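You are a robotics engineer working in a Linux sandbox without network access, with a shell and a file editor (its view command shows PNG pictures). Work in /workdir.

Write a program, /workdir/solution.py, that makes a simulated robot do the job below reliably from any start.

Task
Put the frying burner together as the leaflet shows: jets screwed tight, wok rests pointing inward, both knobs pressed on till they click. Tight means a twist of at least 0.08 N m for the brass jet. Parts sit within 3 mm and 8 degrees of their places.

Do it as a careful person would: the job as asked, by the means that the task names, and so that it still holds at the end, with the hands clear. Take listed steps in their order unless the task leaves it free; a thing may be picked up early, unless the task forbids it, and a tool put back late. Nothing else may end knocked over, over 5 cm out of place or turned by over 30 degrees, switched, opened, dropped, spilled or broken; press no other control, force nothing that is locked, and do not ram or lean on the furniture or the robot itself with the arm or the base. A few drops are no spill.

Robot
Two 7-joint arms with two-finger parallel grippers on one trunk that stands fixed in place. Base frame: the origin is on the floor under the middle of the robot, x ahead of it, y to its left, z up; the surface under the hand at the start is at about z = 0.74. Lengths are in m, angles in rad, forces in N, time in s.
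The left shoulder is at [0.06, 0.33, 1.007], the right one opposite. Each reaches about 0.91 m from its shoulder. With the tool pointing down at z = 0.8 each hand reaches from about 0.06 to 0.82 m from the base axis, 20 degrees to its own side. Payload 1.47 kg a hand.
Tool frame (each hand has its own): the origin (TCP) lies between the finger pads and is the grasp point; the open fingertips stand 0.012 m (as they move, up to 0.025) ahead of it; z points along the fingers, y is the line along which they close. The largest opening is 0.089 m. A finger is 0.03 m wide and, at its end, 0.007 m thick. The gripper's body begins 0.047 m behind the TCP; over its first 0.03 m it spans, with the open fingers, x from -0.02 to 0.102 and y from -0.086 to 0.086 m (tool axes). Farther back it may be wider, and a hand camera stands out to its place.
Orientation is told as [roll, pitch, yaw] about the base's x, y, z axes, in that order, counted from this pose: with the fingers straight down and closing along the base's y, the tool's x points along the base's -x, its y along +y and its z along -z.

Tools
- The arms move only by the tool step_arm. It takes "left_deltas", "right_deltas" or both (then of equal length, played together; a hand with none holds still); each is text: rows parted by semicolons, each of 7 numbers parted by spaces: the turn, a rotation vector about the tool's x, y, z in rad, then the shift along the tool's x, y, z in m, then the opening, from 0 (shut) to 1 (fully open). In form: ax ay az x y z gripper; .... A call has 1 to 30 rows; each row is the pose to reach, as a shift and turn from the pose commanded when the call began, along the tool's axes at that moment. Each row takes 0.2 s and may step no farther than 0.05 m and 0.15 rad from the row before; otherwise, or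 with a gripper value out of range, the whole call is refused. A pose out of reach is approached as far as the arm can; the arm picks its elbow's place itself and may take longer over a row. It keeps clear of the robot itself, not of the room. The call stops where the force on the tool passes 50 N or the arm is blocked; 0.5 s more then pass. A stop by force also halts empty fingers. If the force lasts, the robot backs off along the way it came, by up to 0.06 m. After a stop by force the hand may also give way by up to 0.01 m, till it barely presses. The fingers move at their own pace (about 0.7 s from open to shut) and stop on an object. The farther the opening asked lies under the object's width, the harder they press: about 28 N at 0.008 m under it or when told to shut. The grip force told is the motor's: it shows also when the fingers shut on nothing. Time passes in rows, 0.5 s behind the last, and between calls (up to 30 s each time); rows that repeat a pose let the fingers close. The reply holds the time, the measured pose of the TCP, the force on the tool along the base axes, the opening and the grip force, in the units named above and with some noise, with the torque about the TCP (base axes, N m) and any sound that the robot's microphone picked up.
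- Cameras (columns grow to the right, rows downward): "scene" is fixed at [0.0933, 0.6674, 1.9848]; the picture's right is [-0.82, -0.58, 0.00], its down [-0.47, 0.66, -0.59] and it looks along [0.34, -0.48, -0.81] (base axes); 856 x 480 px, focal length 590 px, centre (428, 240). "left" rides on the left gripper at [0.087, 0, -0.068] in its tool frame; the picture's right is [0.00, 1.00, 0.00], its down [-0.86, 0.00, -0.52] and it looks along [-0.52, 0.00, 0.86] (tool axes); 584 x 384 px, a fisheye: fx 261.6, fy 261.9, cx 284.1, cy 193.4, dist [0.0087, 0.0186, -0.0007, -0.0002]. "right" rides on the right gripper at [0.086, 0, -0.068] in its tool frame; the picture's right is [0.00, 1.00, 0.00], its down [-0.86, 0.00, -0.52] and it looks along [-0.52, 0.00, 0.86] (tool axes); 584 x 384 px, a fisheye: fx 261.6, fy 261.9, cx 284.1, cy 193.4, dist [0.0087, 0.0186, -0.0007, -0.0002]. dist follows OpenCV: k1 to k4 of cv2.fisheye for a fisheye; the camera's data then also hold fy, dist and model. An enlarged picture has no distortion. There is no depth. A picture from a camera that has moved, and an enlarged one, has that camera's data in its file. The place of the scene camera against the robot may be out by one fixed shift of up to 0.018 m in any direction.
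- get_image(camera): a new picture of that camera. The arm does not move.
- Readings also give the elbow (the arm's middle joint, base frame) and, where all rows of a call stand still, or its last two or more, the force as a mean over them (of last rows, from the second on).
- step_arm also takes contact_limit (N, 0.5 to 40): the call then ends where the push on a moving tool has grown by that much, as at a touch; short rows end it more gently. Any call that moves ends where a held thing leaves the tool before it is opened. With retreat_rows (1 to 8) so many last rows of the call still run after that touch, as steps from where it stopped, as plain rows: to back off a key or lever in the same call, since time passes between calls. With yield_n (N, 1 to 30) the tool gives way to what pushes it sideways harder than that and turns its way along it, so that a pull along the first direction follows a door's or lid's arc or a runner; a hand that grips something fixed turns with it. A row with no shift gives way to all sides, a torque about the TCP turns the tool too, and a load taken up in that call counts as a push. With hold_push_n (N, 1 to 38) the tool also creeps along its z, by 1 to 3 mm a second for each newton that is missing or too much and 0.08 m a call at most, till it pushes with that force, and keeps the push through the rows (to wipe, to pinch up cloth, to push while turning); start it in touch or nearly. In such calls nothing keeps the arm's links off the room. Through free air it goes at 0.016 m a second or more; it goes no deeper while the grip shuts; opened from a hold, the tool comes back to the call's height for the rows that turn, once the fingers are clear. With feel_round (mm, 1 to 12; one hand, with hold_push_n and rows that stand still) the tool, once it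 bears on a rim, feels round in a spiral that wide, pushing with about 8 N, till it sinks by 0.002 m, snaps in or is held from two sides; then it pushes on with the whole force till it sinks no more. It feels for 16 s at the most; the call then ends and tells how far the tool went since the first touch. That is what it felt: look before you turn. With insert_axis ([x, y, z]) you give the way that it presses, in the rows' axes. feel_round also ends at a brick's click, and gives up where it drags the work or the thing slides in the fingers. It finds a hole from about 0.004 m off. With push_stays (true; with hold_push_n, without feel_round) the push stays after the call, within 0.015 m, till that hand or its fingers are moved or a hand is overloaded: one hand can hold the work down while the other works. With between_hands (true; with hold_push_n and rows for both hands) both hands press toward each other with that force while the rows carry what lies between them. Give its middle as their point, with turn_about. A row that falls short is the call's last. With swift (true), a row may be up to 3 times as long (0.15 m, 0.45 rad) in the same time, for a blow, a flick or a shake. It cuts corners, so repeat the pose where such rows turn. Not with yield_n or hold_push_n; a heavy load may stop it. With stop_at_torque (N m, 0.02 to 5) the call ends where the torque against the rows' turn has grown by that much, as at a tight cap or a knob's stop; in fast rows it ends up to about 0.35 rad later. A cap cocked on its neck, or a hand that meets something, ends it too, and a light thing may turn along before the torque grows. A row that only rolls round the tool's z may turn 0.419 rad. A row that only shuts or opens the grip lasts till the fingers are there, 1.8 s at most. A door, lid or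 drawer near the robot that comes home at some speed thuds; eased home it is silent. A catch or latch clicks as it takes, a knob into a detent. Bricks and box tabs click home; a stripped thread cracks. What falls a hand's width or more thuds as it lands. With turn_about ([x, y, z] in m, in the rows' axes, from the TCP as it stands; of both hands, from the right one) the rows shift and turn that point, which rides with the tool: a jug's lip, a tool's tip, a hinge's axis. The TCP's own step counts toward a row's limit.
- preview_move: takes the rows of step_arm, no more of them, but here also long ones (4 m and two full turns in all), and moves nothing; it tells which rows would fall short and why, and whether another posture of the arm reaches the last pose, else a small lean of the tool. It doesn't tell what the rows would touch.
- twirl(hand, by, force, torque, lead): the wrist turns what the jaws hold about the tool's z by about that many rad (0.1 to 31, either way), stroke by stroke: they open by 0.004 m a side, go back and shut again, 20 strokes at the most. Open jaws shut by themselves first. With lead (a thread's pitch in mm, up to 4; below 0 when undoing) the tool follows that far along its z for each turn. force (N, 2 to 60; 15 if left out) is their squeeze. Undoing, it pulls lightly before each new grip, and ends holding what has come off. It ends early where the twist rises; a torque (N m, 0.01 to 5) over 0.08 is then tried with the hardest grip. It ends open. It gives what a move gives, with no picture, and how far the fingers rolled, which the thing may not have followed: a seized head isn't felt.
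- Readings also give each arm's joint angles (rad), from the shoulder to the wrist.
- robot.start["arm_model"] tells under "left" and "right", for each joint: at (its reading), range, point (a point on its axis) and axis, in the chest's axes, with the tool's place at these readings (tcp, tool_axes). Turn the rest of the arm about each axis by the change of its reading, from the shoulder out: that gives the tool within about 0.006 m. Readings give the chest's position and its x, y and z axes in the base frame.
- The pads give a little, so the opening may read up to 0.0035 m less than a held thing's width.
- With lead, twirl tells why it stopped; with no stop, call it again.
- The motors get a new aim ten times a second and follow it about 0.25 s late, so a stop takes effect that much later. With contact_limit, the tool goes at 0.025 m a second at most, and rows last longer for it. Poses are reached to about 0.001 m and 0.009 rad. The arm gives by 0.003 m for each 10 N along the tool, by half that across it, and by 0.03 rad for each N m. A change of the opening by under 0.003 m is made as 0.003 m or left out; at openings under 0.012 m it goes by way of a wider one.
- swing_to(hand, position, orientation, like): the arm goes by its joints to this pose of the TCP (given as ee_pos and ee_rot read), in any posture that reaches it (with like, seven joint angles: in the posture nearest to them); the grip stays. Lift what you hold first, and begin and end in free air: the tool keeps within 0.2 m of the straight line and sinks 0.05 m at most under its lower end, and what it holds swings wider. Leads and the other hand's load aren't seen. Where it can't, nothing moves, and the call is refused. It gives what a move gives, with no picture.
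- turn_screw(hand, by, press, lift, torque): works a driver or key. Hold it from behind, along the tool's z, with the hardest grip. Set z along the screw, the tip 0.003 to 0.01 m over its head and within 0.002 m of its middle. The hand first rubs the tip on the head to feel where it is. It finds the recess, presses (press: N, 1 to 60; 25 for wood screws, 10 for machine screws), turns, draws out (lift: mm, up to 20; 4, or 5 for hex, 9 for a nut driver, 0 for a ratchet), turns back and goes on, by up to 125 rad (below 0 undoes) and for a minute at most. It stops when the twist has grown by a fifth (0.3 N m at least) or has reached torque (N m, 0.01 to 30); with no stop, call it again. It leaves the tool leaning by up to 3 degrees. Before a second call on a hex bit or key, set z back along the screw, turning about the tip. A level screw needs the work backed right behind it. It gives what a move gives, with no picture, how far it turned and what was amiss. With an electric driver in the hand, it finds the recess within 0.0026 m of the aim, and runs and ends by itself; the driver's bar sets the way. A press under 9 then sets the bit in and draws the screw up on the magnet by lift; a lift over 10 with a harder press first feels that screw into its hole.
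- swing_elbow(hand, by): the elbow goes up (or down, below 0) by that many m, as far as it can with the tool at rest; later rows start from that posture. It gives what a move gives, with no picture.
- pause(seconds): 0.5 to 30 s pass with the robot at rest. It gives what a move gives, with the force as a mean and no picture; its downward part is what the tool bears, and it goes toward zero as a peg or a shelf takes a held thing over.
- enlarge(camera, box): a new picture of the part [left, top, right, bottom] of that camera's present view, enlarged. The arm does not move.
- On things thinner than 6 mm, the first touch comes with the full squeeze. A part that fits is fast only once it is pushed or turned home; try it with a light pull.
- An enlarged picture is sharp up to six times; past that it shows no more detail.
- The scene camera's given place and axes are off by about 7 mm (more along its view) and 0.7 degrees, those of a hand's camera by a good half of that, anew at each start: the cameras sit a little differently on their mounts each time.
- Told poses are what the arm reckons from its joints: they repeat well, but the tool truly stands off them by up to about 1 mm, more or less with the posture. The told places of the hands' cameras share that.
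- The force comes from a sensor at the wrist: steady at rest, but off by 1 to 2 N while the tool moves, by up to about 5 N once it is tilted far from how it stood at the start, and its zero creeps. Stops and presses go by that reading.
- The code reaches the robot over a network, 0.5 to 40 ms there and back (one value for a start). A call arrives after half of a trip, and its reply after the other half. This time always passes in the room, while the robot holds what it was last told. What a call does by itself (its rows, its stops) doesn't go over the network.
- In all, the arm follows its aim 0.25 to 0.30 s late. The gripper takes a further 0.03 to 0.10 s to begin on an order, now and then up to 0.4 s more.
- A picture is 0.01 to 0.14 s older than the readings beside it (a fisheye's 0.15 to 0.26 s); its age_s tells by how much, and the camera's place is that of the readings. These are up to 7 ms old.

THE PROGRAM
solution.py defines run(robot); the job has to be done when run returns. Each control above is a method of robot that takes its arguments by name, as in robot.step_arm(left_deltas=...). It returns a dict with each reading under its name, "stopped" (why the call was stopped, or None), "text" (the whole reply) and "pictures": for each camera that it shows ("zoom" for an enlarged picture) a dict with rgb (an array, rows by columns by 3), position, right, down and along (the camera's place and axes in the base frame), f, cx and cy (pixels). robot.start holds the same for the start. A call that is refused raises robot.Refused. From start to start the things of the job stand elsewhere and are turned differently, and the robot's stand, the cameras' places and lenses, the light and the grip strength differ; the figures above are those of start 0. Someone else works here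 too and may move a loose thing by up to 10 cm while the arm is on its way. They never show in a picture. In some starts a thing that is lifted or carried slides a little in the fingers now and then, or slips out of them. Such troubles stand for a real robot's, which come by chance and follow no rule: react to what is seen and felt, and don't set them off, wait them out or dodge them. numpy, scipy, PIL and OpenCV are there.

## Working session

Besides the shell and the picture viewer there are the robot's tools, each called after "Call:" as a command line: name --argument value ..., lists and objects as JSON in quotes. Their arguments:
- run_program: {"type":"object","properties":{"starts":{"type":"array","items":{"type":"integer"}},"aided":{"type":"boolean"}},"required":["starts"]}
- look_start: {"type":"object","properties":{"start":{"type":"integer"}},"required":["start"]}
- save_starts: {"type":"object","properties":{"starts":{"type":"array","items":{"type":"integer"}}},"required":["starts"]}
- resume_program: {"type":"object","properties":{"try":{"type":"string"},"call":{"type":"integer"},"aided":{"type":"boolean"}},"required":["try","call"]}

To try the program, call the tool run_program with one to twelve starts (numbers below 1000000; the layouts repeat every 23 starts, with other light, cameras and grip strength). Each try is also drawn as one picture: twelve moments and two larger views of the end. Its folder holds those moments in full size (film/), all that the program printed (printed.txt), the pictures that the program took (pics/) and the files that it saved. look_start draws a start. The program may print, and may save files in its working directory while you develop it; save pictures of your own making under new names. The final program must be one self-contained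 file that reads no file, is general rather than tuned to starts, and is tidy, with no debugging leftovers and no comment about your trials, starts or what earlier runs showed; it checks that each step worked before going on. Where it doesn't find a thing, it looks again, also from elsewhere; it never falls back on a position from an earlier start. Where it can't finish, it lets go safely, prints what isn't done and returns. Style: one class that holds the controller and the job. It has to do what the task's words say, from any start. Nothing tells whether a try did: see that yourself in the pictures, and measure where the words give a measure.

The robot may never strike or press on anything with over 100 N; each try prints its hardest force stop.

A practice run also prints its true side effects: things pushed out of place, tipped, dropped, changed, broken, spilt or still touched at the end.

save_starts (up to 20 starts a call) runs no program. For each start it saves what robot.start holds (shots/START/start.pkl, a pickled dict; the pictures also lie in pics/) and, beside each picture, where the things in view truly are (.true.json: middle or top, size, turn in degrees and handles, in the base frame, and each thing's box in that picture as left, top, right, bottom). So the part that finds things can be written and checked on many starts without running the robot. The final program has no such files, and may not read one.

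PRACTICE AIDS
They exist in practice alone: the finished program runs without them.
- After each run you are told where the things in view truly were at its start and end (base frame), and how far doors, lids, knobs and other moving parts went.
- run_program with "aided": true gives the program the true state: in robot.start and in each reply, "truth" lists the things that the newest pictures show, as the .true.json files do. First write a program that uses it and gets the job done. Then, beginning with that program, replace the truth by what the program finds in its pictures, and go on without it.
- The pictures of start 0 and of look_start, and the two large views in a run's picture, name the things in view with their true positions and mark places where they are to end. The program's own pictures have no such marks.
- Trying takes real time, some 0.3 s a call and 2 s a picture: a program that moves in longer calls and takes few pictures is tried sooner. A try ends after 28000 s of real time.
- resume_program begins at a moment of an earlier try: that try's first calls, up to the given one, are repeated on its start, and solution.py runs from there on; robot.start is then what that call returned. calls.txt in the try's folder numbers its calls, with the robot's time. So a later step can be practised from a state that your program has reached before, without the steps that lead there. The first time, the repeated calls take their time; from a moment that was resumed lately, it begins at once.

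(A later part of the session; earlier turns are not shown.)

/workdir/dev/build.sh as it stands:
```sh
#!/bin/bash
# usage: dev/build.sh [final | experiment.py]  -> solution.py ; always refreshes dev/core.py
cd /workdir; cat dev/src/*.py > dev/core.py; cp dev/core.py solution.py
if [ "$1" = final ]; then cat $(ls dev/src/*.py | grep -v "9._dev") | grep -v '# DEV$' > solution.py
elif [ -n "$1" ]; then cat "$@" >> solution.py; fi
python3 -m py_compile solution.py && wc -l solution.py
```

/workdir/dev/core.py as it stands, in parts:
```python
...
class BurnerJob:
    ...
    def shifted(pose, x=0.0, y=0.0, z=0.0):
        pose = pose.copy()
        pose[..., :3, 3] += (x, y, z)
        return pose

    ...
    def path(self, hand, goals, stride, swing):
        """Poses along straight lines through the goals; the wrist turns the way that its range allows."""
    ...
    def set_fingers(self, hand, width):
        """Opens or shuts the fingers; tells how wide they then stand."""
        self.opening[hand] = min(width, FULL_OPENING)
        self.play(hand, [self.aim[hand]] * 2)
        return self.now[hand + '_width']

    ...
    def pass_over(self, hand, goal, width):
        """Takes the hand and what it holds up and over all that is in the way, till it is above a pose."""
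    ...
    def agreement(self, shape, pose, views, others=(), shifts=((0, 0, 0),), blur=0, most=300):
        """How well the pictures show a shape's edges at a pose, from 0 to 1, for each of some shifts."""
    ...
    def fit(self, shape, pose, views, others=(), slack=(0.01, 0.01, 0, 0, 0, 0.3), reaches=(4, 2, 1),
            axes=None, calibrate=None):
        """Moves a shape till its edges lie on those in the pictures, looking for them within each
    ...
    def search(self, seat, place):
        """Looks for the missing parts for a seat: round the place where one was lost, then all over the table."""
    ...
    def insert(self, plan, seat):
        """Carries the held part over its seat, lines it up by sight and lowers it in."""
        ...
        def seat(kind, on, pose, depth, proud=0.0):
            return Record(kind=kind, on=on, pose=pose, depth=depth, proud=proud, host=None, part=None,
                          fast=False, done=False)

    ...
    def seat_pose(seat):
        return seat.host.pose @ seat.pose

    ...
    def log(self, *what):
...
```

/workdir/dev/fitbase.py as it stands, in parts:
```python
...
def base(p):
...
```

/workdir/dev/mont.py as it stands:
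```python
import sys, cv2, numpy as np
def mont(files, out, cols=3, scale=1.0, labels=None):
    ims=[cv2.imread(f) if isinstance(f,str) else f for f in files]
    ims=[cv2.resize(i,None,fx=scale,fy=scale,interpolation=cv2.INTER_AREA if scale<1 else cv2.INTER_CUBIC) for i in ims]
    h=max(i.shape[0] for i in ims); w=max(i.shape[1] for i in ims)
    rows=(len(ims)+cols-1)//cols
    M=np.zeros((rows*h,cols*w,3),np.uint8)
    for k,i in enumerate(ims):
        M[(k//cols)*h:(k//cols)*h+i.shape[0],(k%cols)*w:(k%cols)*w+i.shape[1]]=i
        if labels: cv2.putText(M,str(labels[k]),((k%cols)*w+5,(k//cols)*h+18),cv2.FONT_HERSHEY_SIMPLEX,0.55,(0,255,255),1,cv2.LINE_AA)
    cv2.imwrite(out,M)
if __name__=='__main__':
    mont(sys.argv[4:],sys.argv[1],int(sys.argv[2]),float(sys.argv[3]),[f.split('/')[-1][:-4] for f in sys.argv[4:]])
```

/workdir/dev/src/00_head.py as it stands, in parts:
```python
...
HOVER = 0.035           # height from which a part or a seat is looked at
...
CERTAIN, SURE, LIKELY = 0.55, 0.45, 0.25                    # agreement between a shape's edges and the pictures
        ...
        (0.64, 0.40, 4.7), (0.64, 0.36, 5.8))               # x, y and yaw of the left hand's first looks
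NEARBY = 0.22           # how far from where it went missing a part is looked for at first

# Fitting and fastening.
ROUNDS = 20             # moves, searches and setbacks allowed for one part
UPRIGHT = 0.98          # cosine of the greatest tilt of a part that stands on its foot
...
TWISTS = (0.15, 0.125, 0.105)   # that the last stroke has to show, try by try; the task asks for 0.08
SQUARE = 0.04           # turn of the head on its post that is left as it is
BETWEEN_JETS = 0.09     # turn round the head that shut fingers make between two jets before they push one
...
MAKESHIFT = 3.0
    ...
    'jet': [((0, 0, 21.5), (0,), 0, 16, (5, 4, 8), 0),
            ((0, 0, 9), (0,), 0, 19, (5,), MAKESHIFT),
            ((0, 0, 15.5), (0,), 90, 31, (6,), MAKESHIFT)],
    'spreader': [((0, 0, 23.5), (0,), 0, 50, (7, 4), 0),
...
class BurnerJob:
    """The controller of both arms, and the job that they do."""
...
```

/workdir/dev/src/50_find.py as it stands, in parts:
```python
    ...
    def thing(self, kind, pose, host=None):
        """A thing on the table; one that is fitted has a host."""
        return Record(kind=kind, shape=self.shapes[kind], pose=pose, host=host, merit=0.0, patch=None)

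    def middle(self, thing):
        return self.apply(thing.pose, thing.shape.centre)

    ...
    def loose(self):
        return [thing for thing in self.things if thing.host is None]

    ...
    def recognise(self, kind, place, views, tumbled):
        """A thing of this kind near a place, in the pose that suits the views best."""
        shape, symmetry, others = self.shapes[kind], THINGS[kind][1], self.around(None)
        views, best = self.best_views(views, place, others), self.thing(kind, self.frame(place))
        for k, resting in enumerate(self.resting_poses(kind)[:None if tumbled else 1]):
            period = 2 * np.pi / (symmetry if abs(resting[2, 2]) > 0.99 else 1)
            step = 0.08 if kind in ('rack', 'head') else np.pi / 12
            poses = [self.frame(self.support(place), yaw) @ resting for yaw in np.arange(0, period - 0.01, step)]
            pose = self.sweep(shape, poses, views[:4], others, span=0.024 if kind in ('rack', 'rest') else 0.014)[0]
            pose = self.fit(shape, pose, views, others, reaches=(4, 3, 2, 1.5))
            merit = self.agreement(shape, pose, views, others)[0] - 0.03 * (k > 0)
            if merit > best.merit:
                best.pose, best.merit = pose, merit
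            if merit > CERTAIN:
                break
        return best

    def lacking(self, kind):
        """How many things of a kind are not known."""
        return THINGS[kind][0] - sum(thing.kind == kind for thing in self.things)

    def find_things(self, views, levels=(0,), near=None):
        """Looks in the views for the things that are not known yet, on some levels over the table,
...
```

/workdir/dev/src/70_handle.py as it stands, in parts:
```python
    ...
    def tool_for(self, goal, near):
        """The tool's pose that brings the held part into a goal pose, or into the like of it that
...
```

```bash
cd /workdir; for s in 15 19 20 18 21; do echo "== $s"; grep -B7 -A0 -E "SETBACK.*(slipped|between)" runs/021_start$s/log.txt | sed -e "s/{'swift': True}/sw/; s/{'contact_limit': \([0-9]*\)}/cl\1/; s/  */ /g" | grep -E "gripped|SETBACK|\. [lr] |fit" | tail -$([ $s = 19 ] && echo 14 || echo 4) | cut -c1-170; done
```

```text
== 15
1331.3 gripped rest 0.054 27.6 0.992
1332.3 fit170 rest 0.65 moved -0.8 -0.8 0.0 0.0 0.0 -0.2 
1334.0 . r 7 [813.8 -312.3 897.7] F [0.6, -0.4, -0.4] Tz 0 w 0 j3 0.003 stopped in row 5 (right hand): the held thing left the tool; the commanded pose is now the measure
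1334.0 SETBACK the rest has slipped out of the fingers
== 19
 394.0 . r 2 [449.1 -355.3 782.1] F [0.4, 0.5, 0.5] Tz 0.02 w 0.0159 j3 -0.183 
 394.0 gripped jet 0.0159 27.9 0.2677
 395.0 fit061 jet 0.63 moved -0.5 0.0 0.0 0.0 0.0 0.2 
 397.0 . r 6 [448.5 -355.6 891.5] F [0.2, 0.7, -0.2] Tz 0.01 w 0.0159 j3 -0.18 
 398.6 . r 15 [538.0 -217.9 890.8] F [0.3, 0.7, 0.3] Tz 0.01 w 0 j3 -0.035 heard: thud | stopped in row 6 (right hand): the held thing left the tool; the commanded pose i
 398.6 SETBACK the jet has slipped out of the fingers
 628.2 . r 5 cl5 [523.2 -202.3 770.4] F [0.7, 0.6, 0.7] Tz 0.09 w 0.0267 j3 -0.36 
 629.2 fit107 jet 0.66 moved 1.1 -1.4 0.0 0.0 0.0 -0.3 
 630.6 . r 2 [523.7 -202.3 771.1] F [1.6, 0.4, 3.0] Tz 0.07 w 0.0159 j3 -0.36 
 630.6 gripped jet 0.0159 28 -0.009733
 631.7 fit108 jet 0.49 moved -1.9 2.2 0.0 0.0 0.0 1.0 
 633.0 . r 3 [523.2 -202.5 819.0] F [0.6, 1.0, 0.4] Tz 0.11 w 0.0159 j3 -0.41 
 633.9 . r 30 [523.4 -202.5 818.5] F [0.6, 0.9, 0.3] Tz 0.08 w 0 j3 -0.407 stopped in row 1 (right hand): the held thing left the tool; the commanded pose is now the meas
 633.9 SETBACK the jet has slipped out of the fingers
== 20
 491.4 . r 5 cl5 [716.7 -306.5 781.3] F [-0.5, -0.1, 0.6] Tz 0 w 0.0266 j3 -0.023 
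 492.5 fit079 jet 0.00 moved -3.0 -3.0 0.0 0.0 0.0 0.0 
 493.9 . r 4 [716.8 -307.5 816.8] F [-0.3, -0.4, 0.1] Tz 0 w 0.0266 j3 -0.024 
 493.9 SETBACK the jet is not between the fingers
== 18
 931.0 . r 5 cl5 [405.1 82.8 779.1] F [2.1, -1.3, 0.4] Tz 0.04 w 0.0601 j3 0.101 
 932.0 fit128 spreader 0.39 moved 1.5 3.0 0.0 0.0 0.0 0.1 
 933.5 . r 4 [404.9 83.0 814.1] F [1.8, -0.8, 0.4] Tz 0.02 w 0.0601 j3 0.11 
 933.5 SETBACK the spreader is not between the fingers
== 21
 194.8 . r 5 cl5 [415.6 -85.8 781.7] F [0.0, -0.1, -0.3] Tz 0.01 w 0.0258 j3 0.063 
 195.8 fit025 jet 0.08 moved 2.2 -3.9 0.0 0.0 0.0 1.7 
 197.5 . r 4 [415.2 -85.3 816.5] F [-0.1, -0.1, -0.2] Tz -0.01 w 0.0258 j3 0.068 
 197.5 SETBACK the jet is not between the fingers
```

```bash
cd /workdir; cat > dev/stats.py <<'E'
import sys,re,glob,collections,numpy as np
M=collections.defaultdict(list)
for f in [f for r in sys.argv[1:] for f in sorted(glob.glob(f'/workdir/runs/{r}_start*/log.txt'))]:
    tag=f.split('/')[-2].replace('_start',':'); L=open(f).read().split('\n'); stage=None; best=None; grip=0
    for k,l in enumerate(L):
        w=l.split()
        if len(w)<2: continue
        if w[1]=='plan': kind=' '.join(w[2:w.index('left' if 'left' in w else 'right')]); stage='look'; t0=None
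        m=re.match(r'\s*([\d.]+)\s+fit\d+ (.*?)(\*?) (-?[\d.]+) moved',l)
        if m and stage=='look' and m[2]==kind:
            nxt=[x for x in L[k+1:k+4] if 'SETBACK' in x and 'where it was' in x]
            if not nxt: M[kind,'look'].append((float(m[4]),tag))
            stage=None
        if w[1]=='gripped':
            grip=float(w[0]); m=[re.match(r'\s*([\d.]+)\s+fit\d+ (.*?)(\*?) (-?[\d.]+) moved',x) for x in L[k-3:k]]; m=[x for x in m if x]
            if m: M[kind,'between'].append((float(m[-1][4]),tag))
        if w[1]=='gauged': M[kind,'gauge'].append((max(map(float,l.split('[')[1].split(']')[0].split())),tag))
        if w[1]=='seated':
            kk=l.split('seated ')[1].split(' [')[0].rsplit(' ',1); M[kk[0],'seated'].append((float(kk[1]),tag))
        if w[1]=='things' and stage is None and not grip:
            for x in l.split('things ')[1].split(' ',1)[1].split('; '):
                x=x.replace(' LYING','').rsplit(' ',4); M[x[0],'found'].append((float(x[1]),tag))
        if w[1]=='base': M['base',w[2]].append((max(map(float,re.findall(r'\d\.\d+',l.split('[')[1]))),tag))
for k in sorted(M):
    v=sorted(M[k]); print(f'{k[0]:10s} {k[1]:8s} n={len(v):3d} med {v[len(v)//2][0]:.2f} low',' '.join(f'{a:.2f}({t})' for a,t in v[:3]))
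E
python3 dev/stats.py 018 019 021
```

```text
base       left     n= 36 med 0.78 low 0.71(019:54) 0.72(018:28) 0.73(018:29)
base       right    n= 36 med 0.79 low 0.72(018:26) 0.73(018:27) 0.74(018:23)
black knob between  n= 35 med 0.66 low 0.57(018:26) 0.59(019:55) 0.60(021:17)
black knob found    n= 41 med 0.78 low 0.73(018:29) 0.73(018:30) 0.73(019:52)
black knob gauge    n= 12 med 0.58 low 0.52(021:22) 0.53(021:18) 0.55(021:17)
black knob look     n= 35 med 0.63 low 0.55(018:24) 0.57(019:54) 0.57(021:17)
black knob seated   n= 70 med 0.58 low 0.47(019:56) 0.49(018:29) 0.49(019:54)
head       between  n= 50 med 0.59 low 0.30(018:30) 0.43(019:53) 0.47(019:52)
head       found    n= 41 med 0.57 low 0.51(021:22) 0.52(018:34) 0.53(018:25)
head       gauge    n= 12 med 0.63 low 0.56(021:22) 0.58(021:12) 0.59(021:18)
head       look     n= 50 med 0.71 low 0.60(019:57) 0.60(021:22) 0.62(018:32)
head       seated   n= 36 med 0.70 low 0.64(019:54) 0.64(021:22) 0.65(018:34)
jet        between  n=255 med 0.68 low 0.35(018:27) 0.45(018:27) 0.50(021:20)
jet        found    n=246 med 0.59 low 0.44(019:47) 0.46(018:24) 0.46(018:27)
jet        gauge    n= 72 med 0.69 low 0.47(021:20) 0.50(021:18) 0.60(021:12)
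jet        look     n=283 med 0.78 low 0.14(018:27) 0.15(018:27) 0.16(018:27)
jet        seated   n=434 med 0.71 low -0.08(021:21) 0.05(021:19) 0.09(021:19)
rack       found    n= 41 med 0.58 low 0.54(021:21) 0.55(018:27) 0.55(021:19)
red knob   between  n= 35 med 0.67 low 0.59(018:24) 0.60(021:22) 0.61(018:23)
red knob   found    n= 41 med 0.79 low 0.70(018:27) 0.71(021:21) 0.71(021:22)
red knob   gauge    n= 12 med 0.59 low 0.47(021:22) 0.51(021:17) 0.55(021:16)
red knob   look     n= 35 med 0.63 low 0.57(018:24) 0.57(021:16) 0.58(021:19)
red knob   seated   n= 71 med 0.60 low -0.02(019:55) 0.48(018:23) 0.49(019:56)
rest       between  n=160 med 0.73 low 0.54(021:18) 0.55(019:56) 0.59(019:56)
rest       found    n=164 med 0.63 low 0.51(018:27) 0.51(019:50) 0.53(018:27)
rest       gauge    n= 48 med 0.61 low 0.38(021:17) 0.48(021:18) 0.50(021:16)
rest       look     n=161 med 0.75 low 0.58(021:18) 0.63(019:56) 0.66(018:24)
rest       seated   n=142 med 0.63 low -0.08(019:47) 0.01(021:15) 0.47(018:24)
seal       between  n= 39 med 0.84 low 0.75(018:27) 0.79(019:54) 0.80(019:50)
seal       found    n= 41 med 0.88 low 0.83(018:28) 0.83(019:54) 0.84(019:50)
seal       gauge    n= 12 med 0.82 low 0.72(021:22) 0.75(021:17) 0.80(021:12)
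seal       look     n= 39 med 0.89 low 0.81(021:17) 0.81(021:22) 0.83(019:52)
seal       seated   n= 37 med 0.85 low 0.11(021:12) 0.79(021:22) 0.79(019:54)
shield     between  n= 36 med 0.63 low 0.48(018:29) 0.48(019:54) 0.52(018:23)
shield     found    n= 41 med 0.72 low 0.63(019:54) 0.64(018:29) 0.64(019:49)
shield     gauge    n= 12 med 0.78 low 0.70(021:21) 0.71(021:22) 0.74(021:18)
shield     look     n= 37 med 0.66 low 0.43(019:54) 0.51(019:49) 0.54(018:28)
shield     seated   n= 35 med 0.81 low 0.74(019:52) 0.74(019:49) 0.75(018:29)
spreader   between  n= 35 med 0.47 low 0.35(018:26) 0.36(021:21) 0.37(018:24)
spreader   found    n= 41 med 0.63 low 0.46(018:29) 0.50(019:52) 0.54(018:32)
spreader   gauge    n= 12 med 0.42 low 0.30(021:21) 0.35(021:19) 0.36(021:17)
spreader   look     n= 36 med 0.49 low 0.35(018:26) 0.36(018:23) 0.36(021:20)
spreader   seated   n= 36 med 0.69 low -0.02(021:18) 0.64(021:22) 0.64(018:28)
```

```bash
cd /workdir; python3 - <<'E'
import re,cv2,sys,os
sys.path.insert(0,'dev')
from mont import mont
ims=[];lab=[]
for r in ('021_start21','021_start20','018_start26','021_start19'):
    n=0
    for l in open(f'runs/{r}/log.txt'):
        m=re.search(r'fit(\d+) spreader(\*?) (-?[\d.]+)',l)
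        if m and os.path.exists(f'runs/{r}/fits/{m[1]}.jpg') and n<3:
            n+=1
            if n==2: continue
            im=cv2.imread(f'runs/{r}/fits/{m[1]}.jpg'); ims.append(cv2.resize(im,(330,330))); lab.append(f'{r[-2:]} {m[1]} {m[3]}')
mont(ims,'/tmp/sp.png',4,1,lab)
E
```

```text
(no output)
```

View /tmp/sp.png

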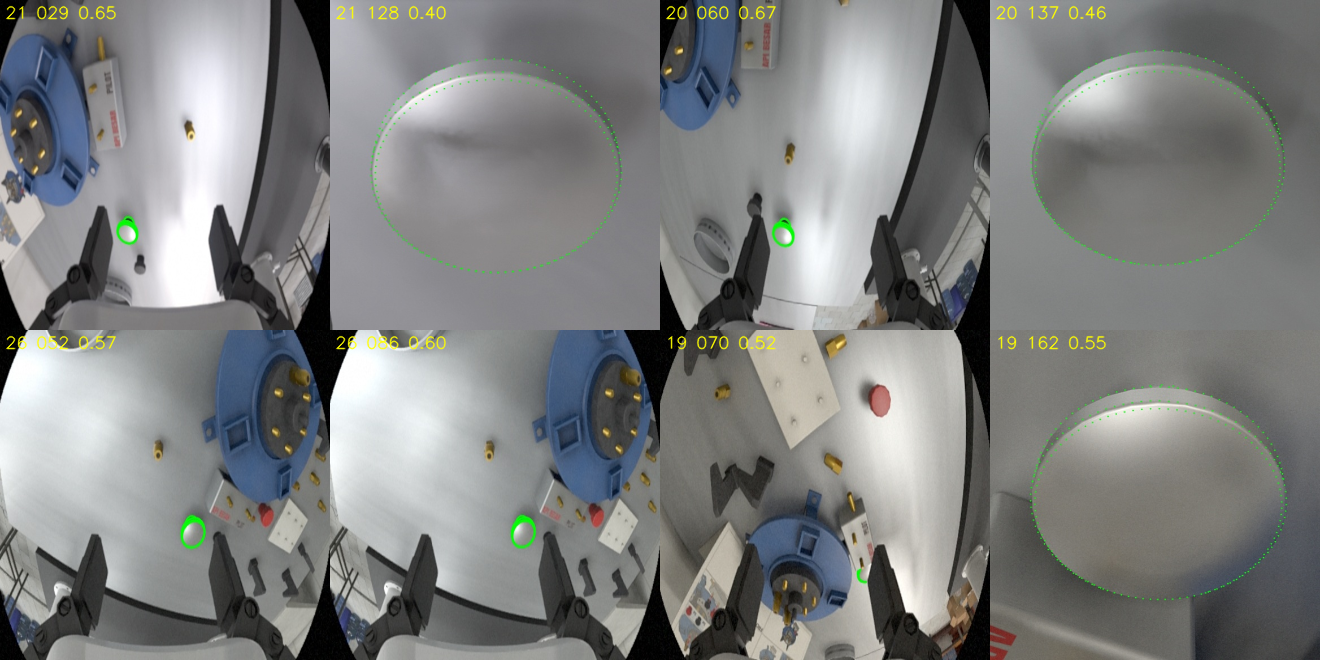

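```bash
cd /workdir/dev; python3 - <<'E'
def sub(f,a,b):
    s=open('src/'+f).read(); assert s.count(a)==1,(f,a,s.count(a)); open('src/'+f,'w').write(s.replace(a,b))
f='00_head.py'
sub(f,"SQUARE = 0.04  ","SQUARE = 0.025 ")
sub(f,"NEARBY = 0.22 ","FAINT = {'spreader': 1.3}                                   # allowance for bare steel on a steel table\nNEARBY = 0.22 ")
sub(f,"((0, 0, 9), (0,), 0, 19, (5,), MAKESHIFT)","((0, 0, 9), (0,), 0, 19, (5, 2), MAKESHIFT)")
sub(f,"90, 31, (6,), MAKESHIFT)","90, 31, (6, 2), MAKESHIFT)")
sub('70_handle.py',"merit = self.agreement(shape, pose, views, others)[0]\n","merit = self.agreement(shape, pose, views, others)[0] * FAINT.get(thing.kind, 1)\n")
sub('50_find.py','''            if merit > CERTAIN:
                break
        return best
''','''            if merit > CERTAIN:
                break
        if tumbled and LIKELY < best.merit < CERTAIN and len(views) > 2:
            propped = self.fit(shape, best.pose, views, others, (0.005, 0.005, 0.005, 0.15, 0.15, 0.2), (4, 3, 2, 1.5))
            merit = self.agreement(shape, propped, views, others)[0] - 0.1
            if merit > best.merit:
                best.pose, best.merit = propped, merit
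        return best
''')
E
./build.sh; for s in 8 7; do python3 t_lost.py $s > /tmp/l$s.txt 2>&1 & done; wait; cat /tmp/l[78].txt | sed 's/np.float64//g'
cat > exp3.py <<'E'


import os
START = int(os.getcwd().split('start')[-1]) if 'start' in os.getcwd() else -1
RNG = np.random.default_rng(abs(START))
CASES = {0: 0, 1: 0, 3: 1, 7: 1, 8: START % 2, 9: 0, 10 + START % 2: 1, 12 + START % 2: 1 - START % 2, 14: 0, 15: 1}
_steps = BurnerJob.leaflet_steps
BurnerJob.leaflet_steps = lambda self: [s for k, s in enumerate(_steps(self)) if k in CASES and not setattr(s, 'case', CASES[k])]
BurnerJob.LIMIT = 62 * 60
BurnerJob.square_head = lambda self, seat: None
def find_turn(self, head, views, _old=BurnerJob.find_turn):
    seats = self.seats
    self.seats = seats + [s for k, s in enumerate(_steps(self)) if k not in CASES and s.kind == 'jet']
    _old(self, head, views)
    self.seats = seats
BurnerJob.find_turn = find_turn
_insert = BurnerJob.insert
def insert(self, plan, seat):
    if not seat.case:
        return _insert(self, plan, seat)
    seat.case, hand = 0, plan.hand
    goal = self.shifted(self.tool_for(self.seat_pose(seat), plan.leave), z=HOVER)
    way = (self.aim[hand] - goal)[:2, 3]
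    goal = self.shifted(goal, *way / np.linalg.norm(way) * min(RNG.uniform(0.015, 0.11), np.linalg.norm(way)))
    self.pass_over(hand, goal, None)
    self.log('TEST drop', self.held.kind, (self.middle(self.held) - self.base[:3, 3]) * 1000)
    for other in self.loose():
        if other.kind == seat.kind and other is not self.held:
            other.host = self.fixtures[1]
    self.set_fingers(hand, self.held_width + 0.02)
    self.set_fingers(hand, 0)
    self.held_width = 1
    raise RuntimeError('TEST')
BurnerJob.insert = insert
_fill = BurnerJob.fill
def fill(self, seat):
    done = _fill(self, seat)
    self.log('FILLED', seat.kind, done)
    for t in self.things:
        if t.host is self.fixtures[1]:
            t.host = None
    return done
BurnerJob.fill = fill
E
sed -i 's/^ROUNDS = 20 /ROUNDS = 20 /' src/00_head.py; ./build.sh dev/exp3.py
```

```text
1879 solution.py
7 rest 8 {'rest': 1}
282 s [('rest', (0.44), 333, (-0.85))]
   rest left True True 0.0218 5.2 [0.36 0.15 0.82]
   rest left True True 0.011800000000000001 11.1 [ 0.36 -0.11  0.79]
   rest left True False 0.011800000000000001 4.0 [ 0.36 -0.12  0.81]
   rest left False False 0.011800000000000001 0.8 [0.73 0.15 0.86]
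8 jet 8 {'jet': 1}
98 s [('jet', (0.38), 2, (0.08))]
   jet left True True 0.031 11.0 [0.45 0.11 0.77]
   jet left True False 0.016 3.8 [0.46 0.12 0.77]
   jet right False False 0.016 0.4 [ 0.7  -0.    0.85]
1922 solution.py
```

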